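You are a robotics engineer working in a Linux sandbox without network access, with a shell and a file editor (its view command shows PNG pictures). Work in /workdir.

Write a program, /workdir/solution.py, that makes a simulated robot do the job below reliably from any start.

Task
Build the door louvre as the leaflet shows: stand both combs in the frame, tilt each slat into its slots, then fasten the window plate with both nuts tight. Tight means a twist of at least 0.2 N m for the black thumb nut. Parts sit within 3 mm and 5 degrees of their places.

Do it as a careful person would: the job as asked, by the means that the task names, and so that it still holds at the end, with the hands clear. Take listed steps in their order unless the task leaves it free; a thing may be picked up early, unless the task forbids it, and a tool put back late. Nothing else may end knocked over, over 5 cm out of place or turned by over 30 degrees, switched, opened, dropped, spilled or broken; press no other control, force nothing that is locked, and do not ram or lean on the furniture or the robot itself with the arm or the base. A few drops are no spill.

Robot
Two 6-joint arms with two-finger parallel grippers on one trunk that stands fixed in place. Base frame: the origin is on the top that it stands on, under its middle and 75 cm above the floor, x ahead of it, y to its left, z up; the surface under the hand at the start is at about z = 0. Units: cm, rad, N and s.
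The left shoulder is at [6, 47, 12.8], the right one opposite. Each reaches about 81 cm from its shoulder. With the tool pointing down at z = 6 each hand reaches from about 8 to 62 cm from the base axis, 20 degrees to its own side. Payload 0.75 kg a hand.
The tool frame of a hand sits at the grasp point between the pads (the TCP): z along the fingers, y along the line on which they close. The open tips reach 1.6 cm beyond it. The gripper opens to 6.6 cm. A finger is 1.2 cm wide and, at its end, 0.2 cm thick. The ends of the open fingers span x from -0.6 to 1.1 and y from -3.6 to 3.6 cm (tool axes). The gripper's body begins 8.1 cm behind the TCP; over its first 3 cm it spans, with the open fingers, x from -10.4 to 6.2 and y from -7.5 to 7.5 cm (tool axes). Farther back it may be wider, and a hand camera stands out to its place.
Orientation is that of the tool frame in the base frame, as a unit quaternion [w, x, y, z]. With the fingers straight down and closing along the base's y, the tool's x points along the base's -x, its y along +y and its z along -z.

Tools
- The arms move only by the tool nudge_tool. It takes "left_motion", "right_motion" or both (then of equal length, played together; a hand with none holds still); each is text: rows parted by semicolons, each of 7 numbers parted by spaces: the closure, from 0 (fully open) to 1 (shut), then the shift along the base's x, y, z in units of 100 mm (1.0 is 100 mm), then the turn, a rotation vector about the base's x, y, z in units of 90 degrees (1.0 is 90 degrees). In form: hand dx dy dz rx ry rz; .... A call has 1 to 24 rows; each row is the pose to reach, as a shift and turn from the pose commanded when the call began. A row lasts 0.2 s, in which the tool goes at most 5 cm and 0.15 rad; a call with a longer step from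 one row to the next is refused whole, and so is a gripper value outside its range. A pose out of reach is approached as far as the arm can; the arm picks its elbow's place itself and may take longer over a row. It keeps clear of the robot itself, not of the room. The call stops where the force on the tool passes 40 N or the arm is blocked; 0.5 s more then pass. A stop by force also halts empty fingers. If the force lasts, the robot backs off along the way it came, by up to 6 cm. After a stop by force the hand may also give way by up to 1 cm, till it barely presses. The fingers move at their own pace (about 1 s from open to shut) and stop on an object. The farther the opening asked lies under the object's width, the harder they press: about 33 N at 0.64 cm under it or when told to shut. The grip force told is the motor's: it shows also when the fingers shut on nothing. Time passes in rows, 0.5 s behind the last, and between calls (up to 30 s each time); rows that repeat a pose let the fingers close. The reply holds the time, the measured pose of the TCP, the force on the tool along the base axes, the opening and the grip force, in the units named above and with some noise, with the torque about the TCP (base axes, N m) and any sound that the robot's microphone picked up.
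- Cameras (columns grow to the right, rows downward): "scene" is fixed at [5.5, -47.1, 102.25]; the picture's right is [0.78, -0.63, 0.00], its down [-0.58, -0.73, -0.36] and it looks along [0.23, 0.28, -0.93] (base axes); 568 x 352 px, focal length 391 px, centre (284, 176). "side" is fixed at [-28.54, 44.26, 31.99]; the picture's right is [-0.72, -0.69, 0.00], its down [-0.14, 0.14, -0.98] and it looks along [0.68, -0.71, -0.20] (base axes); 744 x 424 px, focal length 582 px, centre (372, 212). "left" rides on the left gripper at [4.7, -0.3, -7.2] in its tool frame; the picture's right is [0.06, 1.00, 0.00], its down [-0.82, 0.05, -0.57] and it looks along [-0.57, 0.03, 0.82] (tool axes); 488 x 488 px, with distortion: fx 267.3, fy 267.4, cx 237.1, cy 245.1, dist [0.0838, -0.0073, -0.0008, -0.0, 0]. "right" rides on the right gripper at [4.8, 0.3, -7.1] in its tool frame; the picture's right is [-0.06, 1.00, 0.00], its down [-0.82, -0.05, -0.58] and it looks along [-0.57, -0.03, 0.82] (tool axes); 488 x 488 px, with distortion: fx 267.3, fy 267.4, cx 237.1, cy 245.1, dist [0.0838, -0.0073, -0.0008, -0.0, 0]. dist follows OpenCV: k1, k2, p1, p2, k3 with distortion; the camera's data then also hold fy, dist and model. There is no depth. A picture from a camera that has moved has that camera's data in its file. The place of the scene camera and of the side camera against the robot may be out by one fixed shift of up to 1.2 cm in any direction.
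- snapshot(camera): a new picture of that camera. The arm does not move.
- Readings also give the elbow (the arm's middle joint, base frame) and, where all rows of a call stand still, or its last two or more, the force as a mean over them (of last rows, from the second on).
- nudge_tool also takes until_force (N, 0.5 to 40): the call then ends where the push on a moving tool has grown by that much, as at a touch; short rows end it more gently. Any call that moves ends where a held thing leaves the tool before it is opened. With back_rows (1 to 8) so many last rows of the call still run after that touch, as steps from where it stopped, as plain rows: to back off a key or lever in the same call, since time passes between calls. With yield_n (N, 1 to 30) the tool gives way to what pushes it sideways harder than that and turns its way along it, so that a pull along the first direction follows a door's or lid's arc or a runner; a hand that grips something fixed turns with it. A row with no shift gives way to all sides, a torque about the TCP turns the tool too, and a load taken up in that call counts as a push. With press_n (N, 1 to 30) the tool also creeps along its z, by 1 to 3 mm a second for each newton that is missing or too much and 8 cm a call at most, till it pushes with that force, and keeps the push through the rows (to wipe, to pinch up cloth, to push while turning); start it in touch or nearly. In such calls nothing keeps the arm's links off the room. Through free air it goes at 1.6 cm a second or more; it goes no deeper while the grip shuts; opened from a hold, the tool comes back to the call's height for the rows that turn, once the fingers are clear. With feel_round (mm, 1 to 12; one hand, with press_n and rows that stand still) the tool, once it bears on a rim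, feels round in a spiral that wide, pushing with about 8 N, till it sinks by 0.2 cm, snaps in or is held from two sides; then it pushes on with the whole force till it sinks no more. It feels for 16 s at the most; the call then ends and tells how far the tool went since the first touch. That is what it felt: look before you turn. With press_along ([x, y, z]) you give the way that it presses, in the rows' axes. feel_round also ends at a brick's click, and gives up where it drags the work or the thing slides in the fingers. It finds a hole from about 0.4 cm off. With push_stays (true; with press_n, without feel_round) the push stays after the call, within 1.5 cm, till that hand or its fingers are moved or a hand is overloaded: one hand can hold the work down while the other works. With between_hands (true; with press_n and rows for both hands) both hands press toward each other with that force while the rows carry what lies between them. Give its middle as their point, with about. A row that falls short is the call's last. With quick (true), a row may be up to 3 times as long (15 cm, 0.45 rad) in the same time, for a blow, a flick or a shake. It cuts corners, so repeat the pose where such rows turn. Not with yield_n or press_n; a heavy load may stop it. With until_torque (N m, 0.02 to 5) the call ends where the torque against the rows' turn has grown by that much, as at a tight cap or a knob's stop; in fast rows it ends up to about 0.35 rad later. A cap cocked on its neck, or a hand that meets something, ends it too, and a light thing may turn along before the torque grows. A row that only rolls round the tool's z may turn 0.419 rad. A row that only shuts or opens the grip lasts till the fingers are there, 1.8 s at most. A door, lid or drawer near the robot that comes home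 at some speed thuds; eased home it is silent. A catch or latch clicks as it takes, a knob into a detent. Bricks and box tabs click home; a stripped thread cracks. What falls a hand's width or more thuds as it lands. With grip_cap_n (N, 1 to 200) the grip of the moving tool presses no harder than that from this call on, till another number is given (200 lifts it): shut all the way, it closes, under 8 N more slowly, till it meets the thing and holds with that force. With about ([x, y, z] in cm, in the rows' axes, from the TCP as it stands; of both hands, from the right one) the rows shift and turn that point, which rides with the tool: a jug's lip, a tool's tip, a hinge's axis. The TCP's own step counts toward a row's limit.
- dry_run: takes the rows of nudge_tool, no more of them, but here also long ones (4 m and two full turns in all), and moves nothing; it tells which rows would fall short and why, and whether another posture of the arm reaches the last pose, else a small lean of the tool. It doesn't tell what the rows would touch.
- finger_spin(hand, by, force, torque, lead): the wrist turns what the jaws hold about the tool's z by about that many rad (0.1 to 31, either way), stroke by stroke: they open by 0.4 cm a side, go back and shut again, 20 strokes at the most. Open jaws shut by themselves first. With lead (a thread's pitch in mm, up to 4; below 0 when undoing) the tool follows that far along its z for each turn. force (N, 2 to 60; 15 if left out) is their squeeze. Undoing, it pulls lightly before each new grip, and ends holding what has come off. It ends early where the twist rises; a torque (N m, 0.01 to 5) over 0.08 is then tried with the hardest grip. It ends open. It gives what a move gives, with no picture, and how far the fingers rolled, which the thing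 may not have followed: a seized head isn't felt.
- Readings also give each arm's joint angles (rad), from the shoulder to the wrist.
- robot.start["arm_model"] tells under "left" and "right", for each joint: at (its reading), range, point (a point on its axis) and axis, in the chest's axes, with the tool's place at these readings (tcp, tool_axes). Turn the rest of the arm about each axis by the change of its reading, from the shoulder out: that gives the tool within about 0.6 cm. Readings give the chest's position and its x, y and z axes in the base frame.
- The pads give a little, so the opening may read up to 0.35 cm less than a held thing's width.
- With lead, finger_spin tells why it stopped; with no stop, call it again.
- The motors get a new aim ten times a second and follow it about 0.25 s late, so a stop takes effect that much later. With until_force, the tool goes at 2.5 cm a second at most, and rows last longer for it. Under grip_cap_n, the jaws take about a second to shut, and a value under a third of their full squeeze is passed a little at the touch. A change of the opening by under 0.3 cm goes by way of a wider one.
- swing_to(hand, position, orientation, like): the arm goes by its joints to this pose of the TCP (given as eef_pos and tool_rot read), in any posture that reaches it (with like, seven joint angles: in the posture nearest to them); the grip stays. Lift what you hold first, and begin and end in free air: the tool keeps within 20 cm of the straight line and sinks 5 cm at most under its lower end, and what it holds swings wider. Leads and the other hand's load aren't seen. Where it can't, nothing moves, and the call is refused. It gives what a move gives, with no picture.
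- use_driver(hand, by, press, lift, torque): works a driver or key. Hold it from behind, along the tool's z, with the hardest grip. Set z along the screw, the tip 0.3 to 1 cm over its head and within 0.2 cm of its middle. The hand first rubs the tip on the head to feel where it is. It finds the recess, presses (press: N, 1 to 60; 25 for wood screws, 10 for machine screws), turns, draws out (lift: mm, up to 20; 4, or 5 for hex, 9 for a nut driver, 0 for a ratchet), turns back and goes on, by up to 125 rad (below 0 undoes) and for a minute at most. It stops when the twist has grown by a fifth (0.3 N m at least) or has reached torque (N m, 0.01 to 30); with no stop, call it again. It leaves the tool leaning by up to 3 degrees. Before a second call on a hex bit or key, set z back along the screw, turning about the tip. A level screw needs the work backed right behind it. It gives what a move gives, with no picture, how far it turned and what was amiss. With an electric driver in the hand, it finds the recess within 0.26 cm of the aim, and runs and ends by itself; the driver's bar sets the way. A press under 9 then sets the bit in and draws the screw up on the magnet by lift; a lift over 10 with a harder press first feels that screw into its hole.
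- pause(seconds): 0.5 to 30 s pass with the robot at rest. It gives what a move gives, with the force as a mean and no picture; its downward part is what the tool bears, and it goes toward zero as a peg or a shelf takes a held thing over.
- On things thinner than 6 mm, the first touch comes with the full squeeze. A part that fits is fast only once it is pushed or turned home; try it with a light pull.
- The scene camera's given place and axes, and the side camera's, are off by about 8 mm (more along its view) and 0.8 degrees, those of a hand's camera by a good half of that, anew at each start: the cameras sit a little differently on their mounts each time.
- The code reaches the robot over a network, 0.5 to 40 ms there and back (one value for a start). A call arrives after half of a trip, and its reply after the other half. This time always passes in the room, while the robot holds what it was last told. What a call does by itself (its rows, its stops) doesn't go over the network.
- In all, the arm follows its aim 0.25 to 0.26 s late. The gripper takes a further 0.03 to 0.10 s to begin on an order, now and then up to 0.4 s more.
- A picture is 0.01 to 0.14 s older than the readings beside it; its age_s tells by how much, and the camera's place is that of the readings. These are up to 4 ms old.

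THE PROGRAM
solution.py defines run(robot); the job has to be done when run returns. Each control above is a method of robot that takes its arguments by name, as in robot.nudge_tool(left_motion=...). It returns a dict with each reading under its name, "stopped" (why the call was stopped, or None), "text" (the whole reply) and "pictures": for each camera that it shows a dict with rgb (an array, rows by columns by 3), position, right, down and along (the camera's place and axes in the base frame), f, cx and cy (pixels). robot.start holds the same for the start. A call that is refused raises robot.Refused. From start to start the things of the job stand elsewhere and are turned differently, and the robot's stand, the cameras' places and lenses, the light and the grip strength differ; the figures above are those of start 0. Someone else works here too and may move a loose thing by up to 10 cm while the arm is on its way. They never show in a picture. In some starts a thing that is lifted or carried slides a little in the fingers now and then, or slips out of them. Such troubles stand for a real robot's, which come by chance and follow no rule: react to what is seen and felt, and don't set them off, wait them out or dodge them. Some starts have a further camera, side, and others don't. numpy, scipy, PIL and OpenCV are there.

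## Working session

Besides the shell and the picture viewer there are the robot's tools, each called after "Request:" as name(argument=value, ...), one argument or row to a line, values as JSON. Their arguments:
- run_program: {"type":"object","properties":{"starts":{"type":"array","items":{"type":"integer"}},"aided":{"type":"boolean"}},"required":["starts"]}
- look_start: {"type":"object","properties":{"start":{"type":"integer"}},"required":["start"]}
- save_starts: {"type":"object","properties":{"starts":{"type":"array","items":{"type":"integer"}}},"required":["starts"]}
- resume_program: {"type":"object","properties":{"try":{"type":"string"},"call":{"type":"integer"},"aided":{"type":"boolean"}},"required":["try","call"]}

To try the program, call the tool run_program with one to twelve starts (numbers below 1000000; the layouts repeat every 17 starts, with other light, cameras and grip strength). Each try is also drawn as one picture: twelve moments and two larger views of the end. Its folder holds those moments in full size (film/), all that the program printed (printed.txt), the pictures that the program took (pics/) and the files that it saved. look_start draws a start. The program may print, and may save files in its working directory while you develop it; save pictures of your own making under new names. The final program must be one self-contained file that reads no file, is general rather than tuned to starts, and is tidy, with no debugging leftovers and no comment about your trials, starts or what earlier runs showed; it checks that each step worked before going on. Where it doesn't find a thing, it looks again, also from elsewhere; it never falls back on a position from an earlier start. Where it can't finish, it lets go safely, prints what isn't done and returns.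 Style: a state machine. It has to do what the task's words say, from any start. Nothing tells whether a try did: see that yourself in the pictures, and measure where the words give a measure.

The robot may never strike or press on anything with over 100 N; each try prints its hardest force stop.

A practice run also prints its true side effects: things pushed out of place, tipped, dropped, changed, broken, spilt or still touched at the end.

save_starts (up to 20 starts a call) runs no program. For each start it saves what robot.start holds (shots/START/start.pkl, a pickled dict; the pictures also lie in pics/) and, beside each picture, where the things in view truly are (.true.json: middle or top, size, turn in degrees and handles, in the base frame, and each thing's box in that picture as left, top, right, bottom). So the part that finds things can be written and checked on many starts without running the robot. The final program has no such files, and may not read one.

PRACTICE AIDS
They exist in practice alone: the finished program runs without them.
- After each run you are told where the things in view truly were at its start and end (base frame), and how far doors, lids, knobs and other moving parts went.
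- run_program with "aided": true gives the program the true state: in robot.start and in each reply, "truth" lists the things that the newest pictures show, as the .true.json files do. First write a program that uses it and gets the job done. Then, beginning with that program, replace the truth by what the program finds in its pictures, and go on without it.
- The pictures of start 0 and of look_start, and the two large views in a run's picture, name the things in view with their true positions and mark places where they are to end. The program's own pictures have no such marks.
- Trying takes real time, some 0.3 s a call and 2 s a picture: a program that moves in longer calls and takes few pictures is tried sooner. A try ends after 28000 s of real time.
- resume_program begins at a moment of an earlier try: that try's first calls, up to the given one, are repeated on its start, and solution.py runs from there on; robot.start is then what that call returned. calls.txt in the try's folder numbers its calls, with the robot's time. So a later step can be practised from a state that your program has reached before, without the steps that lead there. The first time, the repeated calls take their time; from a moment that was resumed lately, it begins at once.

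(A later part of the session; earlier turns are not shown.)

```bash
cd /workdir; cat src/00_head.py src/10_shapes.py src/12_kit.py
```

```text
"""Builds the door louvre: two combs, nine slats, the window plate and two thumb nuts.

Every part is located by fitting its known outline to the edges in a camera picture. The same
fits calibrate the arms, whose readings are some degrees off. A state machine takes the steps in
the leaflet's order and checks each before the next. Lengths are in cm, poses are 4 x 4 matrices.
"""
import itertools

import cv2
import numpy as np
from scipy.spatial.distance import cdist
from scipy.spatial.transform import Rotation

# ---------------------------------------------------------------------------------------------
# Poses
# ---------------------------------------------------------------------------------------------

DEG = np.pi / 180
EX, EY, EZ = np.eye(3)


def unit(v):
    v = np.asarray(v, float)
    return v / (np.linalg.norm(v, axis=-1, keepdims=True) + 1e-12)


def shift(x=0.0, y=0.0, z=0.0):
    pose = np.eye(4)
    pose[:3, 3] = x, y, z
    return pose


def turn(vector):
    pose = np.eye(4)
    pose[:3, :3] = cv2.Rodrigues(np.asarray(vector, float))[0]
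    return pose


def rx(degrees):
    return turn(EX * degrees * DEG)


def ry(degrees):
    return turn(EY * degrees * DEG)


def rz(degrees):
    return turn(EZ * degrees * DEG)


def axes(x, y, z, origin=(0, 0, 0)):
    """The pose with these axes, made exactly square."""
    u, _, v = np.linalg.svd(np.array([x, y, z], float).T)
    pose = shift(*origin)
    pose[:3, :3] = u @ v
    return pose


def inv(pose):
    out = np.eye(4)
    out[:3, :3] = pose[:3, :3].T
    out[:3, 3] = -pose[:3, :3].T @ pose[:3, 3]
    return out


def carry(pose, points):
    return np.asarray(points, float) @ pose[:3, :3].T + pose[:3, 3]


def rotvec(pose):
    return Rotation.from_matrix(pose[:3, :3]).as_rotvec()


def twist(six):
    """The pose for a shift and a rotation vector."""
    return shift(*six[:3]) @ turn(six[3:])


def untwist(pose):
    return np.r_[pose[:3, 3], rotvec(pose)]


def gap(a, b):
    """The shift and turn, along the outer axes, that take pose a to pose b."""
    return np.r_[b[:3, 3] - a[:3, 3], rotvec(b @ inv(a))]


def distance(a, b):
    return np.linalg.norm(b[:3, 3] - a[:3, 3])


def difference(a, b, lever):
    """The shift and the turn between two poses in one number; the turn counts with this lever."""
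    return np.linalg.norm(gap(a, b) * np.repeat((1, lever), 3))


def moved(pose, six):
    """The pose shifted, and turned about its own origin, along the outer axes."""
    out = turn(six[3:]) @ pose
    out[:3, 3] = pose[:3, 3] + six[:3]
    return out


def skew(v):
    return np.array([[0, -v[2], v[1]], [v[2], 0, -v[0]], [-v[1], v[0], 0]])


def adjoint(pose):
    """Takes a small twist in the pose's own frame to the outer frame."""
    out = np.zeros((6, 6))
    out[:3, :3] = out[3:, 3:] = pose[:3, :3]
    out[:3, 3:] = skew(pose[:3, 3]) @ pose[:3, :3]
    return out


def spread(cm, degrees):
    """A pose's covariance from its deviations, given as one number or one for each axis."""
    return np.diag(np.r_[np.ones(3) * cm, np.ones(3) * np.asarray(degrees) * DEG] ** 2)


DOWN = axes(-EX, EY, -EZ)
HALF_TURNS = [shift(), ry(180), rx(180), rz(180)]


# ---------------------------------------------------------------------------------------------
# The shapes of the kit
# ---------------------------------------------------------------------------------------------

class Shape:
    """A rigid body as points along its edges, and as prisms that hide what lies behind them."""

    CELL = 0.04

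    def __init__(self, blue=False):
        self.blue = blue
        self.table = np.zeros((0, 16))
        self.prisms = []

    def edge(self, a, b, face=(0, 0, 0), other=(0, 0, 0), twin=(0, 0, 0), crease=True, step=0.3):
        """Adds an edge between two faces; twin leads to a parallel edge close beside it."""
        a, b = np.asarray(a, float), np.asarray(b, float)
        count = max(1, int(np.linalg.norm(b - a) / step))
        points = a + (np.arange(count)[:, None] + 0.5) / count * (b - a)
        rest = np.r_[unit(b - a), face, other, twin, float(crease)]
        self.table = np.vstack([self.table, np.c_[points, np.tile(rest, (count, 1))]])

    def prism(self, loops, low, high, pose=np.eye(4), step=0.3, foot=True, edges=True):
        """Adds an outline (anticlockwise, holes clockwise) drawn out from low to high along z."""
        loops = [np.asarray(loop, float) for loop in loops]
        rot, thin = pose[:3, :3], high - low < 0.45
        for loop in loops if edges else []:
            along = unit(np.roll(loop, -1, 0) - loop)
            sides = np.c_[along[:, 1], -along[:, 0], 0 * along[:, 0]] @ rot.T
            for i, (a, b) in enumerate(zip(loop, np.roll(loop, -1, 0))):
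                for z, sign in ((high, 1), (low, -1))[:2 if foot else 1]:
                    up = rot[:, 2] * sign
                    self.edge(carry(pose, [*a, z]), carry(pose, [*b, z]), up, sides[i],
                              up * (low - high) * thin, step=step)
                bend = along[i - 1, 0] * along[i, 1] - along[i - 1, 1] * along[i, 0]
                if not thin and bend > 0.1:
                    self.edge(carry(pose, [*a, low]), carry(pose, [*a, high]), sides[i - 1],
                              sides[i], crease=bend > 0.7, step=step)
        least, most = np.r_[loops[0].min(0), low], np.r_[loops[0].max(0), high]
        mask = np.zeros(((most - least)[1::-1] / self.CELL + 2).astype(int), np.uint8)
        cv2.fillPoly(mask, [np.round((loop - least[:2]) / self.CELL).astype(np.int32)
                            for loop in loops], 1)
        mask = cv2.erode(mask, np.ones((3, 3), np.uint8), borderValue=0)
        self.prisms.append((inv(pose), least + [0, 0, 0.02], most - [0, 0, 0.02], mask > 0))

    def hides(self, eye, points):
        """Which of the points cannot be seen from the eye, all in the shape's frame."""
        hidden = np.zeros(len(points), bool)
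        for into, least, most, mask in self.prisms:
            origin = carry(into, eye)
            ray = carry(into, points) - origin + 1e-9
            a, b = (least - origin) / ray, (most - origin) / ray
            enter = np.maximum(np.minimum(a, b).max(1), 0)
            leave = np.minimum(np.maximum(a, b).min(1), 0.994)
            hit = np.flatnonzero((enter < leave) & ~hidden)
            part = enter[hit, None] + (leave - enter)[hit, None] * np.linspace(0.05, 0.95, 6)
            cell = (origin[:2] + part[..., None] * ray[hit, None, :2] - least[:2]) / self.CELL
            cell = np.clip(np.round(cell).astype(int), 0, np.array(mask.shape[::-1]) - 1)
            hidden[hit] = mask[cell[..., 1], cell[..., 0]].any(1)
        return hidden


class Terrain:
    """The heights of the bodies that stand on the table, each widened by some room to spare."""

    CELL, CORNER, SIZE = 0.2, np.array([-20.0, -100.0]), np.array([550, 850])

    def __init__(self, bodies, spare):
        self.heights = np.zeros(self.SIZE[::-1], np.float32)
        blocks = [carry(pose @ inv(into), list(itertools.product(*zip(least, most))))
                  for shape, pose in bodies for into, least, most, _ in shape.prisms]
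        for corners in sorted(blocks, key=lambda corners: corners[:, 2].max()):
            cv2.fillConvexPoly(self.heights, cv2.convexHull(self.cells(corners)), float(corners[:, 2].max()))
        size = 2 * int(round(spare / self.CELL)) + 1
        self.heights = cv2.dilate(self.heights, cv2.getStructuringElement(cv2.MORPH_ELLIPSE, (size, size)))

    def cells(self, points):
        return np.clip(np.round((points[..., :2] - self.CORNER) / self.CELL), 0, self.SIZE - 1).astype(np.int32)

    def under(self, points):
        cells = self.cells(points)
        return self.heights[cells[..., 1], cells[..., 0]]

    def clearance(self, points):
        return (points[..., 2] - self.under(points)).min(-1)


def box(x0, x1, y0, y1):
    return [(x0, y0), (x1, y0), (x1, y1), (x0, y1)]


def disc(x, y, radius, corners=16):
    angle = np.arange(corners) * 2 * np.pi / corners
    return np.c_[x + radius * np.cos(angle), y + radius * np.sin(angle)]


def fourfold(quarter):
    """An outline from its corners in the first quadrant."""
    q = np.array(quarter, float)
    return np.vstack([q, q[::-1] * (-1, 1), -q, q[::-1] * (1, -1)])


# A comb's x runs to the right as the leaflet shows it, its y to the teeth. A slat's x runs along
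# it, as does the plate's. The frame's origin is under its middle, with the yellow mark at -x.
COMB_HALF = (11.55, 2.2)
SLOTS, SLOT_PITCH, SLOT_LEAN = 9, 2.15, 50.0
SLOT_FOOT = np.array([-7.51, -0.18])
SLOT_WAY = np.array([-np.cos(SLOT_LEAN * DEG), np.sin(SLOT_LEAN * DEG)])
SLAT_HALF, TAB_HALF = (5.35, 1.8), 1.1
BAR = (4.0, 6.2)
GROOVE, FLOOR, WALL_TOP = 4.75, 0.4, 4.8
STUD, STUD_TOP = 11.8, 6.1
NUT_RADIUS, WHEEL, NUT_FOOT, THREADED = 1.29, 1.0, 1.0, 0.6
BOARD_HALF, BOARD_TOP, BLOCK_TOP = (14.42, 39.95), 1.2, 2.7

# Where the kitting board holds its parts, from its middle on the table.
COMB_RESTS = [shift(-11.2, 0, 2.85) @ rz(-90), shift(0, -34.5, 2.85)]
SLAT_RESTS = [shift(-5.0, 0, 2.8) @ rz(90)] + [shift(x, 18.0 + 6.2 * row, 2.8)
                                               for row in range(4) for x in (-6.4, 7.4)]
PLATE_REST = shift(0, -22.8, 2.8)
FRAME_REST = shift(6.2, 0, BOARD_TOP)

# Where they belong in the frame, in the leaflet's order.
COMB_SEATS = [shift(x, 0, 2.6) @ axes(-EY, EZ, -EX) for x in (GROOVE, -GROOVE)]
SLAT_SEATS = [shift(0, 8.22 - SLOT_PITCH * slot, 3.26) @ rx(SLOT_LEAN) for slot in range(SLOTS)]
PLATE_SEAT = shift(z=WALL_TOP + 0.1) @ rz(90)
NUT_SEATS = [shift(0, y, WALL_TOP + 0.2 + NUT_FOOT) for y in (STUD, -STUD)]


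def make_comb():
    length, height = COMB_HALF
    side = np.array([SLOT_WAY[1], -SLOT_WAY[0]]) * 0.16

    def rim(start, y):
        return start + SLOT_WAY * (y - start[1]) / SLOT_WAY[1]

    loop = [(-length, 0.4 - height), (0.3 - length, -height), (length - 0.3, -height),
            (length, 0.4 - height), (length, height)]
    for slot in reversed(range(SLOTS)):
        foot = SLOT_FOOT + (slot * SLOT_PITCH, 0)
        right, left = foot + side, foot - side
        loop += [rim(right, height) + (0.14, 0), rim(right, height - 0.3), right,
                 left, rim(left, height - 0.51), rim(left, height) - (0.38, 0)]
    comb = Shape(blue=True)
    comb.prism([loop + [(-length, height)]], -0.15, 0.15)
    return comb


def make_slat():
    slat = Shape()
    slat.prism([fourfold([(5.35, 0.9), (5.15, 1.1), (4.5, 1.1), (4.5, 1.4), (4.1, 1.8)])],
               -0.1, 0.1, step=0.2)
    return slat


def make_plate():
    plate = Shape()
    rim = fourfold([(13.1, 3.0), (12.7, 3.4), (12.4, 3.4), (12.4, 4.8), (11.0, 4.8), (11.0, 5.6), (10.4, 6.2)])
    holes = [disc(x, 0, 0.35)[::-1] for x in (-STUD, STUD)]
    plate.prism([rim, box(-10, 10, -BAR[0], BAR[0])[::-1]] + holes, -0.1, 0.1)
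    return plate


def make_frame():
    frame = Shape()
    frame.prism([box(-7, 7, -13.1, 13.1), box(-4.2, 4.2, -10.4, 10.4)[::-1]], 0, FLOOR, foot=False, step=0.4)
    mark = box(-6.8, -5.5, -4, 4)
    for a, b in zip(mark, mark[1:] + mark[:1]):
        frame.edge([*a, FLOOR], [*b, FLOOR], EZ, EZ)
    half, inner, outer = 6.2, 10.8, 12.8
    top = [(-half, inner)]
    for x in (-GROOVE, GROOVE):
        top += [(x - 0.38, inner), (x - 0.38, 11.6), (x + 0.38, 11.6), (x + 0.38, inner)]
    top += [(half, inner), (half, outer), (-half, outer)]
    for end in (rz(0), rz(180)):
        def edge(*vectors):
            frame.edge(*carry(end, vectors), step=0.25)

        for a, b in zip(top, top[1:] + top[:1]):
            edge([*a, WALL_TOP], [*b, WALL_TOP], EZ, unit([b[1] - a[1], a[0] - b[0], 0]))
        for s in (-1, 1):
            edge([s * half, inner, FLOOR], [s * half, inner, WALL_TOP], s * EX, -EY)
            edge([s * half, outer, FLOOR], [s * half, outer, WALL_TOP], s * EX, EY)
            for x in (s * 0.19 - GROOVE, s * 0.19 + GROOVE):
                edge([x, inner, 1.0], [x, inner, WALL_TOP - 0.45], -EY, -s * EX)
        frame.prism([box(-half, half, inner, outer)], FLOOR, WALL_TOP, end, edges=False)
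        frame.prism([disc(0, STUD, 0.3)], WALL_TOP, STUD_TOP, end, foot=False)
    return frame


def make_nut():
    nut = Shape()
    nut.prism([disc(0, 0, NUT_RADIUS, 32)], -WHEEL / 2, WHEEL / 2, step=0.25)
    nut.prism([disc(0, 0, 0.7, 20)], -NUT_FOOT, -WHEEL / 2, step=0.25)
    bore = disc(0, 0, 0.3, 12)
    for a, b in zip(bore, np.roll(bore, -1, 0)):
        for z, face in ((WHEEL / 2, EZ), (-NUT_FOOT, -EZ)):
            nut.edge([*a, z], [*b, z], face, face)
    return nut


def make_board():
    board = Shape()
    x, y = BOARD_HALF
    board.prism([box(-x, x, -y, y)], 0, BOARD_TOP, step=1.0, foot=False)
    blocks = [(rest, 5.5, 1.2) for rest in COMB_RESTS] + [(rest, 2.5, 0.9) for rest in SLAT_RESTS]
    for rest, x, y in blocks + [(PLATE_REST @ shift(x), 0.6, 5.4) for x in (-7.0, 7.0)]:
        board.prism([box(-x, x, -y, y)], BOARD_TOP - rest[2, 3], BLOCK_TOP - rest[2, 3], rest, step=0.4, foot=False)
    return board


def make_marks():
    """The board's label and its foot: edges that are of no use to a fit, but belong to no loose part."""
    marks, (x, y) = Shape(), BOARD_HALF
    for loop, z in ((box(-14.28, -13.17, 24, 39), BOARD_TOP), (box(-x, x, -y, y), 0)):
        for a, b in zip(loop, loop[1:] + loop[:1]):
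            marks.edge([*a, z], [*b, z], EZ, EZ, step=1.0)
    return marks


def make_leaflet():
    """The room that the leaflet may take up, leaning back behind the board."""
    leaflet = Shape()
    for back in np.arange(0, 12, 0.5):
        leaflet.prism([box(back + 16, 30, -20, 30)], 0, 2.3 * (back + 0.5), edges=False)
    return leaflet


COMB, SLAT, PLATE, NUT = make_comb(), make_slat(), make_plate(), make_nut()
FRAME, BOARD, MARKS, LEAFLET = make_frame(), make_board(), make_marks(), make_leaflet()
NAMES = {COMB: "comb", SLAT: "slat", PLATE: "window plate", NUT: "thumb nut"}

# The fingers in the tool's frame: the middle of their tips, and hulls of one from its tip's inner face.
TIP = np.array([0.26, 0, 1.83])
FINGER_HULLS = ([(-0.5, 0, 0), (0.5, 0, 0), (0.5, 0.11, 0), (1.3, 2.15, -4.4), (1.45, 0.6, -5.4),
                 (-3.2, 0.7, -7.2), (-3.2, 2.6, -7.2), (1.4, 2.6, -7.2)],
                [(1.3, 0.5, -5.2), (1.3, 2.4, -5.2), (2.35, 0.55, -6.3), (2.35, 2.6, -6.3), (2.3, 0.55, -7.9),
                 (2.3, 2.6, -7.9), (-3.2, 0.7, -7.2), (-3.2, 2.6, -7.2), (-2, 0.7, -9.6), (-2, 4.5, -9.6)])


def on_finger(points, side, width):
    return (np.array(points, float) + (0, width / 2, 0)) * (1, side, 1) + TIP


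def hand_points(width):
    """Points on the fingers, the gripper's body and the wrist."""
    finger = [(-0.5, 0, 0), (0.5, 0.1, 0), (-1.2, 0.3, -2), (0.9, 1.0, -2), (-2.1, 0.5, -4.4), (1.3, 2.15, -4.4),
              (-3.2, 2.6, -7.2), (2.35, 2.6, -6.5)]
    body = [(x, y, z) for x in np.linspace(-10.4, 6.2, 6) for y in np.linspace(-7.5, 7.5, 5) for z in (-8.1, -11.1)]
    wrist = [(x, y, z) for x in (-3, 5) for y in (-3, 3) for z in (-15, -19)]
    return np.vstack([on_finger(finger, -1, width), on_finger(finger, 1, width), body, wrist])


def finger_edges(width):
    """The edges of both fingers that the hand's camera sees."""
    shape = Shape()
    for side in (-1, 1):
        for a, b, step in (((-0.5, 0, 0), (-1.99, 0.4, -4.0), 0.15), ((0.5, 0.11, 0), (0.96, 1.26, -2.5), 0.1),
                           ((-0.5, 0, 0), (0.5, 0, 0), 0.08)):
            shape.edge(*on_finger([a, b], side, width), -EZ, step=step)
    return shape


def block_fingers(view, mount, width):
    """Marks the pixels that a hand's fingers cover; mount is the camera's pose in that hand's frame."""
    mask = np.zeros_like(view.blocked)
    part = np.linspace(0, 1, 30)[None, :, None]
    for side in (-1, 1):
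        for hull in FINGER_HULLS:
            points = carry(inv(mount), on_finger(hull, side, width))
            if points[:, 2].max() < 1:
                continue
            flat = cv2.convexHull((points[:, :2] / np.maximum(points[:, 2:], 0.3)).astype(np.float32))[:, 0]
            rim = (flat[:, None] * (1 - part) + np.roll(flat, -1, 0)[:, None] * part).reshape(-1, 2)
            cv2.fillPoly(mask, [np.round(view.project(np.c_[rim, np.ones(len(rim))])).astype(np.int32)], 1)
    view.blocked |= cv2.dilate(mask, np.ones((7, 7), np.uint8))
```

```bash
cd /workdir; cat src/20_vision.py
```

```text
# ---------------------------------------------------------------------------------------------
# Fitting shapes to pictures
# ---------------------------------------------------------------------------------------------

class View:
    """A picture with its lens, and its camera's pose as told and as known. Bodies are (shape, pose in the camera)."""

    BINS = 8

    def __init__(self, picture):
        self.rgb = np.asarray(picture["rgb"], np.float32)[..., :3]
        self.size = np.array(self.rgb.shape[1::-1])
        self.told = axes(picture["right"], picture["down"], picture["along"], picture["position"])
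        self.focal = np.array([picture["f"], picture.get("fy", picture["f"])], float)
        self.centre = np.array([picture["cx"], picture["cy"]], float)
        self.dist = np.array(picture.get("dist", np.zeros(5)), float)
        self.soft = cv2.GaussianBlur(self.rgb, (0, 0), 0.7)
        self.light = float(np.percentile(self.soft[::4, ::4, 1], 85)) / 170
        self.blocked = np.zeros(self.rgb.shape[:2], np.uint8)
        red, green, blue = np.log(cv2.GaussianBlur(self.rgb, (0, 0), 1.0) + 8).transpose(2, 0, 1)
        self.is_blue = (blue - green > 0.2) & (blue - red > 0.42)
        self.is_green = (green - red > 0.16) & (green - blue > 0.07)
        grey, warmth = self.soft.mean(2) / self.light, red - blue
        colder = np.percentile(warmth[grey > np.percentile(grey, 70)], 70) - warmth
        self.is_black = ((grey < 50) | ((grey < 100) & (colder > 0.05))) & (np.abs(colder) < 0.28)
        self.camera, self.calibrated, self.nearest = self.told, False, {}

    def project(self, points):
        depth = np.maximum(points[..., 2], 0.05)
        x, y = points[..., 0] / depth, points[..., 1] / depth
        k1, k2, p1, p2, k3 = self.dist
        r = np.minimum(x * x + y * y, 4.0)
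        grow = 1 + r * (k1 + r * (k2 + r * k3))
        return np.stack([x * grow + 2 * p1 * x * y + p2 * (r + 2 * x * x),
                         y * grow + p1 * (r + 2 * y * y) + 2 * p2 * x * y], -1) * self.focal + self.centre

    def rays(self, pixels):
        lens = np.array([[self.focal[0], 0, self.centre[0]], [0, self.focal[1], self.centre[1]], [0, 0, 1]])
        flat = cv2.undistortPoints(np.array(pixels, float).reshape(-1, 1, 2), lens, self.dist)
        return np.c_[flat.reshape(-1, 2), np.ones(len(flat))]

    def at(self, image, pixels):
        index = np.clip(np.round(pixels).astype(int), 0, self.size - 1)
        return image[index[..., 1], index[..., 0]]

    def shows(self, points, margin=3):
        """Which points fall in the picture, clear of the hand's own fingers."""
        pixels = self.project(points)
        inside = ((pixels >= margin) & (pixels < self.size - margin)).all(-1) & (points[..., 2] > 1)
        return inside & (self.at(self.blocked, pixels) == 0)

    def hidden(self, points, bodies):
        hidden = np.zeros(len(points), bool)
        for shape, pose in bodies:
            into = inv(pose)
            hidden |= shape.hides(into[:3, 3], carry(into, points))
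        return hidden

    def outline(self, bodies, screens=()):
        """The bodies' visible edges: points, directions, deviations in pixels and body numbers."""
        rows = []
        for number, (shape, pose) in enumerate(bodies):
            points = carry(pose, shape.table[:, :3])
            table = shape.table[self.shows(points)]
            points = carry(pose, table[:, :3])
            along, face, other, twin = (table[:, i:i + 3] @ pose[:3, :3].T for i in (3, 6, 9, 12))
            sight = unit(points)
            front, beside = (sight * face).sum(1) < 1e-6, (sight * other).sum(1) < 0
            keep = (front != beside) | (front & (table[:, 15] > 0))
            keep &= np.abs((sight * along).sum(1)) < 0.97
            normal = unit(np.cross(sight, along))
            width = np.abs((twin * normal).sum(1)) * self.focal[0] / points[:, 2] * beside
            keep &= front | (width > 2.5) | ~twin.any(1)
            sigma = 0.5 + np.where(width < 3.5, 0.6 * width, 0.5)
            rows.append(np.c_[points, along, sigma, np.full(len(sigma), number),
                              np.full(len(sigma), shape.blue)][keep])
        rows = np.vstack(rows)
        return rows[~self.hidden(rows[:, :3], list(bodies) + list(screens))]

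    def linearise(self, rows, pivot):
        """Pixels, edge normals and how the pixels move with a twist in the pivot's frame."""
        points = rows[:, :3]
        pixels = self.project(points)
        slope = np.stack([(self.project(points + 1e-3 * e) - pixels) * 1e3 for e in np.eye(3)], -1)
        along = unit(np.einsum("nij,nj->ni", slope, rows[:, 3:6]))
        slope = slope @ pivot[:3, :3]
        lever = carry(inv(pivot), points)
        motion = np.concatenate([slope, np.cross(lever[:, None], slope)], -1)
        return pixels, np.c_[-along[:, 1], along[:, 0]], motion

    def nearest_edges(self, blue):
        """For each edge direction and pixel, the nearest edge pixel of that direction."""
        if blue not in self.nearest:
            logs = np.log(cv2.GaussianBlur(self.rgb, (0, 0), 1.0) + 30 * self.light)
            gx, gy = (cv2.Sobel(logs, cv2.CV_32F, *order) * 125 for order in ((1, 0), (0, 1)))
            found = cv2.Canny(gx.astype(np.int16), gy.astype(np.int16), 25, 50, L2gradient=True) > 0
            near_blue = cv2.dilate(self.is_blue.astype(np.uint8), np.ones((5, 5), np.uint8)) > 0
            found &= (self.blocked == 0) & (near_blue | (not blue))
            angle = 0.5 * np.arctan2((2 * gx * gy).sum(2), (gx * gx - gy * gy).sum(2))
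            maps = []
            for k in range(self.BINS):
                edges = found & (np.abs(np.sin(angle - k * np.pi / self.BINS)) < 0.36)
                edges[0, 0] = True
                label = cv2.distanceTransformWithLabels((~edges).astype(np.uint8), cv2.DIST_L2, 3,
                                                        labelType=cv2.DIST_LABEL_PIXEL)[1]
                maps.append(np.argwhere(edges)[:, ::-1].astype(np.int16)[label - 1])
            self.nearest[blue] = np.array(maps)
        return self.nearest[blue]

    def search(self, rows, pivot, cov, tries):
        """Pulls many guesses onto the nearest edges and gives the best distinct twists."""
        rng = np.random.default_rng(0)
        rows = rows[rng.permutation(len(rows))[:260]]
        pixels, normal, motion = self.linearise(rows, pivot)
        across = np.einsum("ni,nij->nj", normal, motion)
        bins = np.round(np.arctan2(normal[:, 1], normal[:, 0]) * self.BINS / np.pi).astype(int) % self.BINS
        kinds = [(self.nearest_edges(blue), rows[:, 8] == blue) for blue in (False, True)
                 if (rows[:, 8] == blue).any()]
        guess = rng.standard_normal((tries, 6)) @ np.linalg.cholesky(cov).T * 1.2
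        guess[0] = 0
        prior = np.linalg.inv(cov)
        for reach in (14, 10, 7, 5, 4, 3, 2.5, 2, 2):
            now = pixels + np.einsum("nij,tj->tni", motion, guess)
            index = np.clip(np.round(now).astype(int), 0, self.size - 1)
            miss = np.zeros_like(now)
            for maps, mine in kinds:
                miss[:, mine] = maps[bins[mine], index[:, mine, 1], index[:, mine, 0]] - now[:, mine]
            near = 1 / (1 + (miss ** 2).sum(2) / reach ** 2) ** 2
            weight = near / (4 * reach ** 2)
            normal_eq = (weight[:, :, None] * across).transpose(0, 2, 1) @ across + prior
            pull = (weight * (miss * normal).sum(2)) @ across - guess @ prior
            guess = guess + np.linalg.solve(normal_eq, pull[..., None])[..., 0]
        score = near.mean(1) - 0.004 * ((guess @ prior) * guess).sum(1)
        best = []
        for i in np.argsort(-score):
            if len(best) == 3 or score[i] < score.max() - 0.12:
                break
            if all(np.abs(across @ (guess[i] - other)).max() > 4 for other in best):
                best.append(guess[i])
        return best

    def edge_offsets(self, pixels, normal, reach):
        """How far along each normal the nearest clear edge lies; NaN where there is none."""
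        steps = np.arange(-reach - 1.5, reach + 1.6, 0.5)
        profile = 0
        for side in (-1.0, 0.0, 1.0):
            grid = (pixels + side * normal[:, ::-1] * (1, -1))[:, None] + steps[:, None] * normal[:, None]
            grid = grid.astype(np.float32)
            profile = profile + cv2.remap(self.soft, grid[..., 0], grid[..., 1], cv2.INTER_LINEAR,
                                          borderMode=cv2.BORDER_REPLICATE) / 3
        slope = np.linalg.norm(profile[:, 4:] - profile[:, :-4], axis=2)
        contrast = slope / (profile[:, 2:-2].mean(2) + 40 * self.light)
        left, mid, right = slope[:, :-2], slope[:, 1:-1], slope[:, 2:]
        peak = (mid >= left) & (mid > right) & (contrast[:, 1:-1] > 0.09)
        offset = steps[3:-3] + 0.25 * (left - right) / np.minimum(left - 2 * mid + right, -1e-6)
        merit = np.where(peak, np.sqrt(np.minimum(contrast[:, 1:-1], 0.6)) / (1 + (offset / reach) ** 2 * 3), 0)
        pick = np.arange(len(pixels)), merit.argmax(1)
        return np.where(merit[pick] > 0, offset[pick], np.nan)

    def refine(self, bodies, screens, pivot, cov, six):
        """Sub-pixel fit from a close guess."""
        prior = np.linalg.inv(cov)
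        fit = Fit(pivot, len(bodies))
        for stage, reach in enumerate((4, 3, 2, 2)):
            change = pivot @ twist(six) @ inv(pivot)
            if stage % 2 == 0:
                rows = self.outline([(shape, change @ pose) for shape, pose in bodies], screens)
                if len(rows) < 12:
                    return fit
                back = inv(change)
                points, along = carry(back, rows[:, :3]), rows[:, 3:6] @ back[:3, :3].T
            rows[:, :3], rows[:, 3:6] = carry(change, points), along @ change[:3, :3].T
            pixels, normal, motion = self.linearise(rows, pivot @ shift(*six[:3]))
            across = np.einsum("ni,nij->nj", normal, motion)
            offset = self.edge_offsets(pixels, normal, reach)
            seen, offset, step = ~np.isnan(offset), np.nan_to_num(offset), np.zeros(6)
            for _ in range(4):
                miss = (offset - across @ step) / (rows[:, 6] * reach * 0.6)
                weight = seen / (1 + miss ** 2) ** 2 / rows[:, 6] ** 2 / 4
                information = (across * weight[:, None]).T @ across
                step = np.linalg.solve(information + prior, across.T @ (weight * offset) - prior @ six)
            six = untwist(moved(twist(six), step))
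        good = seen & (np.abs(offset - across @ step) < 0.5 + rows[:, 6])
        owner = rows[:, 7].astype(int)
        fit.pose = pivot @ twist(six)
        fit.visible = np.bincount(owner, minlength=len(bodies))
        fit.matched = np.bincount(owner, good, minlength=len(bodies))
        fit.share, fit.surprise = good.mean(), float(six @ prior @ six)
        fit.cov = np.linalg.inv(information + prior)
        return fit

    def fit(self, bodies, pivot, cov, screens=(), tries=60):
        """Moves the bodies as one, by a twist of this covariance in the pivot's frame, onto the edges."""
        rows = self.outline(bodies, screens)
        if len(rows) < 12:
            return Fit(pivot, len(bodies))
        guesses = self.search(rows, pivot, cov, tries) if tries else [np.zeros(6)]
        fits = [self.refine(bodies, screens, pivot, cov, six) for six in guesses]
        return max(fits, key=lambda fit: fit.matched.sum() / max(fit.visible.sum(), 0.7 * len(rows))
                   - 0.003 * fit.surprise)


class Fit:
    """The outcome of a fit: the pivot's new pose, and how many edge points agree with it."""

    def __init__(self, pose, bodies):
        self.pose, self.cov = pose, np.eye(6)
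        self.visible, self.matched = np.zeros(bodies), np.zeros(bodies)
        self.share, self.surprise = 0.0, 0.0

    def good(self, share=0.55, points=30):
        return self.share >= share and self.matched.sum() >= points
```

```bash
cd /workdir; cat src/30_arm.py src/40_bench.py
```

```text
# ---------------------------------------------------------------------------------------------
# The arms
# ---------------------------------------------------------------------------------------------

class Trouble(Exception):
    """A step did not work. The message says how; the remedy is the state to go on with, if there is a special one."""

    def __init__(self, message, remedy=None):
        super().__init__(message)
        self.remedy = remedy


def crowding(points):
    """How far ahead these points have to move to keep clear of the robot's mast and the arms' bases."""
    lack = 0
    for x, y, radius, height in ((0, 0, 8, 99), (6, 47, 12, 22), (6, -47, 12, 22)):
        depth = np.sqrt(np.maximum(radius ** 2 - (points[..., 1] - y) ** 2, 0))
        inside = (depth > 0) & (points[..., 2] < height)
        lack = np.maximum(lack, (inside * (x + depth - points[..., 0])).max(-1))
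    return lack


class Linkage:
    """An arm as its readings describe it. Joints: waist, shoulder, elbow, forearm, wrist, roll."""

    AXES = (EZ, EY, EY, EZ, EY, EZ)
    USED = [0, 1, 3, 4, 5, 6]

    def __init__(self, start, side):
        model = start["arm_model"][side]
        at, point, self.range = (np.array(model[key])[self.USED] for key in ("at", "point", "range"))
        way = np.sign(model["axis"][0][2])
        self.sense = np.array([way, 1, 1, way, 1, way])
        self.shoulder = point[1] + EZ * start["chest position"][2]
        self.upper = (point[2] - point[1]) @ (turn(EZ * way * at[0]) @ turn(EY * at[1]))[:3, :3]
        self.fore = np.linalg.norm(point[4] - point[2])
        self.hand = np.linalg.norm(model["tcp"] - point[4])
        self.links = [shift(*self.shoulder), shift(), shift(*self.upper), shift(z=self.fore), shift(), shift()]

    def frames(self, joints):
        frames, pose = [], np.eye(4)
        for link, axis, angle in zip(self.links, self.AXES, joints):
            pose = pose @ link @ turn(axis * angle)
            frames.append(pose)
        return frames + [pose @ shift(z=self.hand)]

    def forward(self, joints):
        return self.frames(joints)[-1]

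    def backward(self, pose):
        x, y, z = pose[:3, 3] - self.hand * pose[:3, 2] - self.shoulder
        upper, tilt = np.linalg.norm(self.upper), np.arctan2(self.upper[0], self.upper[2])
        bend = np.arccos(np.clip((x * x + y * y + z * z - upper ** 2 - self.fore ** 2)
                                 / (2 * upper * self.fore), -1, 1))
        line = np.arctan2(np.hypot(x, y), z) - np.arctan2(self.fore * np.sin(bend), upper + self.fore * np.cos(bend))
        waist = np.arctan2(y, x)
        wrist = (turn(EZ * waist) @ turn(EY * (line + bend))).T @ pose
        return np.array([waist, line - tilt, bend + tilt, np.arctan2(wrist[1, 2], wrist[0, 2]),
                         np.arccos(np.clip(wrist[2, 2], -1, 1)), np.arctan2(wrist[2, 1], -wrist[2, 0])])

    def margin(self, joints):
        """How far the joints are from their stops, a stretched elbow and a straight wrist."""
        low, high = self.range.T
        return min((joints - low).min(), (high - joints).min(), joints[2] - 0.5, joints[4] - 0.3)

    def weights(self, joints):
        """About what the arm's own weight loads each joint with, in N m."""
        frames = self.frames(joints)
        elbow, wrist, tool = (frames[i][:3, 3] for i in (2, 4, 6))
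        masses = [(0.8, (self.shoulder + elbow) / 2, 1), (0.7, (elbow + wrist) / 2, 2), (0.9, (wrist + tool) / 2, 5)]
        loads = np.zeros(6)
        for j, (frame, axis) in enumerate(zip(frames, self.AXES)):
            x, y, _ = sum(mass * (place - frame[:3, 3]) for mass, place, last in masses if last >= j)
            loads[j] = 0.098 * (frame[:3, :3] @ axis) @ (-y, x, 0)
        return loads


class Calibration:
    """A Kalman filter for what the readings miss: joint zeros, sag, the arm's place, the camera's mount."""

    ZEROS, SAG, PLACE, MOUNT = slice(0, 6), slice(6, 12), slice(12, 18), slice(18, 24)
    PIVOT = shift(35, -15, 0)

    def __init__(self, linkage, mount):
        self.linkage, self.nominal_mount = linkage, mount
        self.state = np.zeros(24)
        self.cov = np.diag(np.r_[0.01, 0.012, 0.012, 0.03, 0.03, 0.06, 0, 0.001, 0.003, 0.006, 0.006, 0,
                                 1.6, 1.6, 0.4, 0.01, 0.01, 0.015, 0.4, 0.4, 0.4, 0.007, 0.007, 0.007] ** 2)

    def place(self, state):
        return self.PIVOT @ twist(state[self.PLACE]) @ inv(self.PIVOT)

    def mount(self, state=None):
        return self.nominal_mount @ twist((self.state if state is None else state)[self.MOUNT])

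    def tool(self, joints, state=None, loads=None):
        state = self.state if state is None else state
        loads = self.linkage.weights(joints) if loads is None else loads
        return self.place(state) @ self.linkage.forward(joints + state[self.ZEROS] + state[self.SAG] * loads)

    def joints(self, tool):
        true = self.linkage.backward(inv(self.place(self.state)) @ tool)
        return true - self.state[self.ZEROS] - self.state[self.SAG] * self.linkage.weights(true)

    def camera_model(self, joints):
        loads = self.linkage.weights(joints)
        return lambda state: self.tool(joints, state, loads) @ self.mount(state)

    @staticmethod
    def slopes(model, state):
        into = inv(model(state))
        changes = np.array([into @ model(state + 1e-5 * step) for step in np.eye(len(state))])
        return np.c_[changes[:, :3, 3], changes[:, 2, 1], changes[:, 0, 2], changes[:, 1, 0]].T / 1e-5

    def doubt(self, model):
        """The covariance of the pose that the model gives, in that pose's frame."""
        slopes = self.slopes(model, self.state)
        return slopes @ self.cov @ slopes.T

    def learn(self, model, seen, noise):
        state = self.state
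        for _ in range(2):
            slopes = self.slopes(model, state)
            gain = self.cov @ slopes.T @ np.linalg.inv(slopes @ self.cov @ slopes.T + noise)
            state = self.state + gain @ (untwist(inv(model(state)) @ seen) + slopes @ (state - self.state))
        self.state, self.cov = state, self.cov - gain @ slopes @ self.cov


class Friction:
    """A Kalman filter for how far each joint's command has to lead it, moving up or down."""

    def __init__(self):
        self.state = np.r_[np.zeros(7), np.full(4, -0.003), 0, 0.005, 0.012, 0.009, 0.0035, 0.0035, 0.005]
        self.cov = np.diag(np.repeat([0.004, 0.002, 0.002], 6) ** 2)

    @staticmethod
    def terms(loads, way):
        return np.c_[np.eye(6), np.diag(loads), np.diag(way)]

    def lead(self, loads, way):
        return self.terms(loads, way) @ self.state

    def way(self, loads, lead):
        """Where each joint stands in its dead band, from -1 to 1."""
        return np.clip((lead - self.lead(loads, np.zeros(6))) / np.maximum(self.state[12:], 0.002), -1, 1)

    def learn(self, loads, way, lead, travel, noise):
        self.cov[:6, :6] += np.eye(6) * (0.0007 + 0.002 * min(travel, 1.0)) ** 2
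        pushed = np.abs(way) == 1
        terms = self.terms(loads, way)[pushed]
        gain = self.cov @ terms.T @ np.linalg.inv(terms @ self.cov @ terms.T + noise[np.ix_(pushed, pushed)])
        self.state = self.state + gain @ (lead[pushed] - terms @ self.state)
        self.cov = self.cov - gain @ terms @ self.cov


class Arm:
    """One arm. Its poses are true ones, in the kit's world; load is the part that it holds."""

    OPEN, ROLL_FRICTION = 6.6, 0.04
    DEAD = np.array([0.001, 0.001, 0.001, 0.003, 0.002, 0.004])

    def __init__(self, start, side):
        self.side, self.linkage, self.friction, self.load = side, Linkage(start, side), Friction(), None
        self.read(start)
        self.command, self.opening, self.aim, self.adrift = self.told, self.OPEN, self.joints, True
        self.calibration = Calibration(self.linkage, inv(self.told) @ View(start["pictures"][side]).told)

    def read(self, reply):
        w, x, y, z = reply[self.side + "_tool_rot"]
        self.told = shift(*reply[self.side + "_eef_pos"]) @ turn(Rotation.from_quat([x, y, z, w]).as_rotvec())
        self.joints = self.linkage.backward(self.told)
        self.width = reply[self.side + "_gripper_width"]
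        self.torque = -self.told[:3, 2] @ reply[self.side + "_ft_torque"] - self.ROLL_FRICTION

    @property
    def pose(self):
        return self.calibration.tool(self.joints)

    @property
    def camera(self):
        return self.pose @ self.calibration.mount()

    def margin(self, *poses):
        return min(self.linkage.margin(self.calibration.joints(pose)) for pose in poses)

    def miss(self, pose):
        """How far the fingertips are from where this pose would put them."""
        return carry(self.pose, TIP) - carry(pose, TIP)

    def points(self):
        """Points on the hand and its load, in the tool's frame."""
        load = [carry(self.load.grip, self.load.shape.table[::12, :3])] if self.load else []
        return np.vstack([hand_points(self.width), *load])

    def path(self):
        return Path(self)

    def lose_command(self):
        """After a stop, or a call that moves the arm by itself, its command is only known roughly."""
        self.command, self.aim, self.adrift = self.told, self.joints, True

    def commands(self, path):
        """The poses to command so that the joints, in spite of their friction, follow the path."""
        way = self.friction.way(self.linkage.weights(self.joints), self.linkage.backward(self.command) - self.joints)
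        anchor, pushed, rows = self.joints, np.zeros(6), []
        for joints, opening in path:
            moving = np.abs(joints - anchor) > np.where((joints - anchor) * pushed > 0, 0, self.DEAD)
            way = np.where(moving, np.sign(joints - anchor), way)
            anchor, pushed = np.where(moving, joints, anchor), np.where(moving, way, pushed)
            lead = self.friction.lead(self.linkage.weights(anchor), way)
            rows.append((self.linkage.forward(anchor + lead), opening, pushed, joints))
        return rows

    def learn_friction(self, pushed, travel):
        """The tool's aim scatters in its turn about the TCP, which is no friction and is weighed less."""
        turns = np.array([self.linkage.backward(self.told @ turn(0.004 * axis)) - self.joints for axis in np.eye(3)])
        lead = self.linkage.backward(self.command) - self.joints
        self.friction.learn(self.linkage.weights(self.joints), pushed, lead, travel,
                            turns.T @ turns + np.eye(6) * 0.0012 ** 2)


class Path(list):
    """An arm's rows of (joints, opening), built up from where it was last aimed."""

    def __init__(self, arm):
        super().__init__()
        self.arm, self.joints, self.opening = arm, arm.aim, arm.opening

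    @property
    def end(self):
        return self.arm.calibration.tool(self.joints)

    def add(self, joints):
        self.joints = joints
        self.append((joints, self.opening))
        return self

    def to(self, pose):
        return self.add(self.arm.calibration.joints(pose))

    def swing(self, pose, terrain):
        """Goes there by the joints, easing in and out, and farther ahead or higher where something is in the way."""
        calibration, parts, points = self.arm.calibration, np.linspace(0, 1, 21), self.arm.points()
        change = calibration.joints(pose) - self.joints
        poses = [calibration.tool(self.joints + change * part) for part in parts]
        tents = np.minimum(parts / parts[1:-1, None], (1 - parts) / (1 - parts[1:-1, None]))
        for way, need in ((EX, crowding), (EZ, lambda cloud: 2.0 - terrain.clearance(cloud))):
            lack = np.maximum(need(np.array([carry(p, points) for p in poses])), 0)
            lack = np.maximum(lack - lack[0] * (1 - parts) ** 4 - lack[-1] * parts ** 4, 0)
            bulge = (lack[1:-1, None] * np.sin(tents * np.pi / 2)).max(0)
            poses = [shift(*way * size) @ p for size, p in zip(bulge, poses)]
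        steps = np.linalg.norm(np.array([gap(a, b) for a, b in zip(poses, poses[1:])]).reshape(-1, 2, 3), axis=2)
        rows = np.r_[0, np.cumsum((steps / (4.3, 0.138)).max(1) + 1e-6)]
        speeds = np.r_[0.5, np.ones(max(int(np.ceil(rows[-1])) - 1, 0)), 0.5]
        joints = np.array([calibration.joints(p) for p in poses])
        for row in np.cumsum(speeds) / speeds.sum() * rows[-1]:
            self.add(np.array([np.interp(row, rows, angles) for angles in joints.T]))
        return self

    def line(self, pose, step=1.5):
        """Goes there straight, by rows of this length."""
        start = self.end
        six = gap(start, pose)
        count = int(np.ceil(max(np.linalg.norm(six[:3]) / step, np.linalg.norm(six[3:]) / 0.13, 0.01) - 0.005))
        for part in np.arange(1, count + 1) / count:
            self.to(moved(start, six * part))
        return self

    def by(self, vector, step=1.5):
        return self.line(shift(*vector) @ self.end, step)

    def back(self, distance, step=1.5):
        return self.line(self.end @ shift(z=-distance), step)

    def wait(self, rows=1):
        for _ in range(rows):
            self.add(self.joints)
        return self

    def fingers(self, opening):
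        """Sets the opening from the next row on."""
        self.opening = min(opening, self.arm.OPEN)
        return self


class Body:
    """Both arms: plays their paths and keeps track of what was commanded."""

    def __init__(self, robot):
        self.robot = robot
        self.left, self.right = self.arms = [Arm(robot.start, side) for side in ("left", "right")]

    def other(self, arm):
        return self.left if arm is self.right else self.right

    def take(self, reply):
        for arm in self.arms:
            arm.read(reply)
        return reply

    def anchor(self, arm):
        """Gives the arm a known command again."""
        joints = arm.joints + arm.friction.lead(arm.linkage.weights(arm.joints), np.zeros(6))
        command = arm.linkage.forward(joints)
        x, y, z, w = Rotation.from_matrix(command[:3, :3]).as_quat()
        try:
            self.take(self.robot.swing_to(hand=arm.side, position=command[:3, 3].tolist(), orientation=[w, x, y, z],
                                          like=np.insert(joints * arm.linkage.sense, 2, 0.0).tolist()))
        except self.robot.Refused:
            return
        arm.command, arm.aim, arm.adrift = command, arm.joints, False

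    def play(self, *paths, **options):
        """Plays the paths together; gives the joints' last ways, or None if the robot stopped."""
        rows = {path.arm: self.within_limits(path.arm, path.arm.commands(path)) for path in paths if path}
        count = max(map(len, rows.values()), default=0)
        for first in range(0, count, 24):
            chunks = {arm: [mine[min(i, len(mine) - 1)] for i in range(first, min(first + 24, count))]
                      for arm, mine in rows.items()}
            motions = {arm.side + "_motion": self.motion(arm, chunk) for arm, chunk in chunks.items()}
            reply = self.take(self.robot.nudge_tool(**motions, **options))
            stopped = reply["stopped"] or "out of reach" in reply["text"]
            for arm, chunk in chunks.items():
                arm.command, arm.opening, _, arm.aim = chunk[-1]
                if stopped:
                    arm.lose_command()
            if stopped:
                return None
        return {arm: mine[-1][2] for arm, mine in rows.items()}

    def move(self, *paths):
        """Plays paths through free air."""
        for path in paths:
            if path.arm.adrift:
                self.anchor(path.arm)
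        before = {arm: arm.joints for arm in self.arms}
        ways = self.play(*self.staggered(*paths) if len(paths) == 2 else paths)
        if ways is None:
            raise Trouble("a move was stopped")
        for arm, pushed in ways.items():
            if np.linalg.norm(arm.miss(arm.calibration.tool(arm.aim))) > 2.0:
                arm.lose_command()
                raise Trouble("the %s hand fell short" % arm.side)
            arm.learn_friction(pushed, np.abs(arm.joints - before[arm]).max())

    def push(self, path, **options):
        """Plays a path that may meet something; gives how far the fingertips are from its end."""
        self.play(path, **options)
        path.arm.aim = path.arm.joints
        return path.arm.miss(path.end)

    def approach(self, path, pose, way, within):
        """Comes to the pose along the way, and once more while the fingertips are not within reach of it."""
        for _ in range(3):
            self.move(path.line(shift(*-way) @ pose).line(pose, 0.5))
            if np.linalg.norm(path.arm.miss(pose)) < within:
                break
            path = path.arm.path()

    def grip(self, arm, opening):
        """Moves the fingers alone and waits for them."""
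        arm.opening = min(opening, arm.OPEN)
        motion = self.motion(arm, [(arm.command, arm.opening)])
        if self.take(self.robot.nudge_tool(**{arm.side + "_motion": motion}))["stopped"]:
            arm.lose_command()
        arm.aim = arm.joints

    def roll(self, arm, to, **options):
        """Turns the wrist's last joint alone to this angle; tells whether the robot stopped it on the way."""
        angle = to - arm.linkage.backward(arm.command)[5]
        angles = np.linspace(0, angle, int(abs(angle) / 0.41) + 2)[1:]
        rows = [(arm.command @ turn(EZ * angle), arm.opening) for angle in angles]
        reply = self.take(self.robot.nudge_tool(**{arm.side + "_motion": self.motion(arm, rows)}, **options))
        arm.command, arm.aim = rows[-1][0], arm.joints
        if reply["stopped"]:
            arm.lose_command()
        return bool(reply["stopped"])

    @staticmethod
    def staggered(first, second):
        """Lets one of two paths wait as long as it takes for the hands to keep apart."""
        clouds = [[carry(path.arm.calibration.tool(joints), path.arm.points())
                   for joints in [path.arm.aim] + [row[0] for row in path]] for path in (first, second)]
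        apart = np.array([[cdist(a, b).min() for b in clouds[1]] for a in clouds[0]])
        time = np.arange(len(first) + len(second) + 1)

        def merit(delay):
            rows = np.clip(time + min(delay, 0), 0, len(first)), np.clip(time - max(delay, 0), 0, len(second))
            duration = max(len(first) - min(delay, 0), len(second) + max(delay, 0))
            return np.minimum(apart[rows], 5).min() - 0.01 * duration

        delay = max(range(-len(second), len(first) + 1), key=merit)
        late = second if delay > 0 else first
        late[:0] = [(late.arm.aim, late.arm.opening)] * abs(delay)
        return first, second

    @staticmethod
    def within_limits(arm, rows):
        """Splits the rows that are longer than the robot takes."""
        out, last = [], arm.command
        for pose, *rest in rows:
            six = gap(last, pose)
            count = int(max(np.linalg.norm(six[:3]) / 4.9, np.linalg.norm(six[3:]) / 0.148)) + 1
            out += [(moved(last, six * (i + 1) / count), *rest) for i in range(count)]
            last = pose
        return out

    @staticmethod
    def motion(arm, rows):
        """The rows as nudge_tool takes them, with turns that run on past half a circle."""
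        lines, last = [], np.zeros(3)
        for pose, opening, *_ in rows:
            step, spin = gap(arm.command, pose).reshape(2, 3)
            last = min(spin, spin - 2 * np.pi * unit(spin), key=lambda option: np.linalg.norm(option - last))
            lines.append(" ".join("%.6f" % value for value in (1 - opening / arm.OPEN, *step / 10, *last / (90 * DEG))))
        return ";".join(lines)


# ---------------------------------------------------------------------------------------------
# What lies where
# ---------------------------------------------------------------------------------------------

class Part:
    """A thing on the bench. Grip is its pose in the tool that holds it, seat that in the frame once fitted."""

    def __init__(self, shape, place=None):
        self.shape, self.place = shape, place
        self.holder, self.grip, self.seat, self.on_rest = None, None, None, place is not None

    @property
    def pose(self):
        return self.holder.pose @ self.grip if self.holder else self.place

    @pose.setter
    def pose(self, pose):
        self.place, self.grip = pose, inv(self.holder.pose) @ pose if self.holder else None

    def give_to(self, arm):
        pose = self.pose
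        if self.holder:
            self.holder.load = None
        if arm:
            arm.load = self
        self.holder, self.on_rest = arm, False
        self.pose = pose


def kit_parts(board):
    rests = ([(BOARD, shift()), (FRAME, FRAME_REST), (PLATE, PLATE_REST)]
             + [(COMB, rest) for rest in COMB_RESTS] + [(SLAT, rest) for rest in SLAT_RESTS])
    return [Part(shape, board @ rest) for shape, rest in rests]


def find_board(view):
    """The kitting board's pose in a fixed camera's picture, from its green and the blue combs; or None."""
    cell, into = 0.5, inv(view.told)
    ground = np.stack(np.meshgrid(np.arange(-10, 90, cell), np.arange(-90, 70, cell), [2.0]), -1)[:, :, 0]
    points = carry(into, ground)
    green, blue = ((view.at(mask, view.project(points)) & view.shows(points)).astype(np.float32)
                   for mask in (view.is_green, view.is_blue))
    patch = np.stack(np.meshgrid(*[np.arange(-45, 45.1, cell)] * 2, [0.0]), -1)[:, :, 0]

    def covers(pose, half):
        return (np.abs(carry(inv(pose), patch)[..., :2]) < half).all(-1).astype(np.float32)

    guesses = []
    for yaw in range(0, 360, 3):
        combs = sum(covers(rz(yaw) @ rest, np.add(COMB_HALF, 0.5)) for rest in COMB_RESTS)
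        score = (cv2.filter2D(green, -1, covers(rz(yaw), BOARD_HALF), borderType=cv2.BORDER_CONSTANT)
                 + cv2.filter2D(blue, -1, 3 * combs, borderType=cv2.BORDER_CONSTANT))
        guesses.append((score.max(), yaw, *ground.reshape(-1, 3)[score.argmax(), :2]))
    _, yaw, x, y = max(guesses)
    board = into @ shift(x, y) @ rz(yaw)
    for cov, tries in ((spread(1.2, (0.8, 0.8, 2)), 400), (spread(0.3, 0.4), 20)):
        fit = view.fit([(part.shape, part.pose) for part in kit_parts(board)], board, cov, tries=tries)
        board = fit.pose
    board = view.told @ board
    return shift(*board[:2, 3]) @ turn(EZ * np.arctan2(board[1, 0], board[0, 0])) if fit.good(0.45, 400) else None


class Bench:
    """The parts, and the looks that keep them and the arms' calibration up to date."""

    def __init__(self, robot, body):
        self.robot, self.body, self.parts = robot, body, []

    def lay_out(self, board):
        self.parts = kit_parts(board) + [Part(NUT), Part(NUT)]
        self.board, self.frame = self.parts[:2]
        self.frame.seat = shift()

    def picture(self, camera):
        return View(self.robot.snapshot(camera=camera)["pictures"][camera])

    def known(self, *besides):
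        return [part for part in self.parts if part.pose is not None and part not in besides]

    def terrain(self, *besides, spare=1.5):
        bodies = [(part.shape, part.pose) for part in self.known(*besides) if not part.holder]
        return Terrain(bodies + [(LEAFLET, self.board.pose)], spare)

    @staticmethod
    def bodies(view, parts):
        return [(part.shape, inv(view.camera) @ part.pose) for part in parts]

    def learn_mount(self, arm, view):
        """Finds the camera's place on the hand from where the fingers show."""
        calibration = arm.calibration
        mount = calibration.mount()
        fit = view.fit([(finger_edges(arm.width), inv(mount))], np.eye(4), spread(0.4, 0.35), tries=120)
        if fit.good(0.85):
            calibration.learn(calibration.mount, mount @ inv(fit.pose), fit.cov + spread(0.05, 0.1))
        return fit.good(0.85)

    def look(self, arm, view=None):
        """Takes a picture with the hand's camera and calibrates the arm on the parts that lie still."""
        view = view or self.picture(arm.side)
        view.camera = arm.camera
        for hand in self.body.arms:
            block_fingers(view, inv(hand.pose) @ view.camera, hand.width)
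        model = arm.calibration.camera_model(arm.joints)
        doubt = arm.calibration.doubt(model)
        still = [part for part in self.parts if part.on_rest or part.seat is not None]
        tries = int(np.clip(200 * np.sqrt(np.trace(doubt[:3, :3])), 20, 600))
        fit = view.fit(self.bodies(view, still), np.eye(4), doubt + spread(0.12, 0.25),
                       self.bodies(view, self.known(*still)), tries)
        view.calibrated = fit.good(0.6, 120)
        if view.calibrated:
            arm.calibration.learn(model, view.camera @ inv(fit.pose), fit.cov + spread(0.025, 0.05))
            view.camera = arm.camera
        return view

    def measure(self, view, part, cov, guess=None, tries=40):
        """Fits one part near a guess, with this covariance in its own frame; the fit's pose is in the world."""
        pose = inv(view.camera) @ (part.pose if guess is None else guess)
        fit = view.fit([(part.shape, pose)], pose, cov, self.bodies(view, self.known(part)), tries)
        fit.pose = view.camera @ fit.pose
        return fit

    def update(self, view, part, cov, share=0.7, points=25):
        """Moves the part to where the picture shows it; tells whether it does."""
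        fit = self.measure(view, part, cov, tries=120)
        if fit.good(share, points):
            part.pose = fit.pose
        return fit.good(share, points)

    def follow_frame(self, view):
        """The frame has a little play in its stops; moves it, with all that is in it, to where it shows."""
        parts = [part for part in self.parts if part.seat is not None]
        rest = inv(view.camera) @ self.board.pose @ FRAME_REST
        fit = view.fit([(part.shape, rest @ part.seat) for part in parts], rest,
                       spread((0.1, 0.1, 0.05), (0.1, 0.1, 0.3)), self.bodies(view, self.known(*parts)), 20)
        for part in parts if fit.good(0.6, 60) else ():
            part.pose = view.camera @ fit.pose @ part.seat
        return view
```

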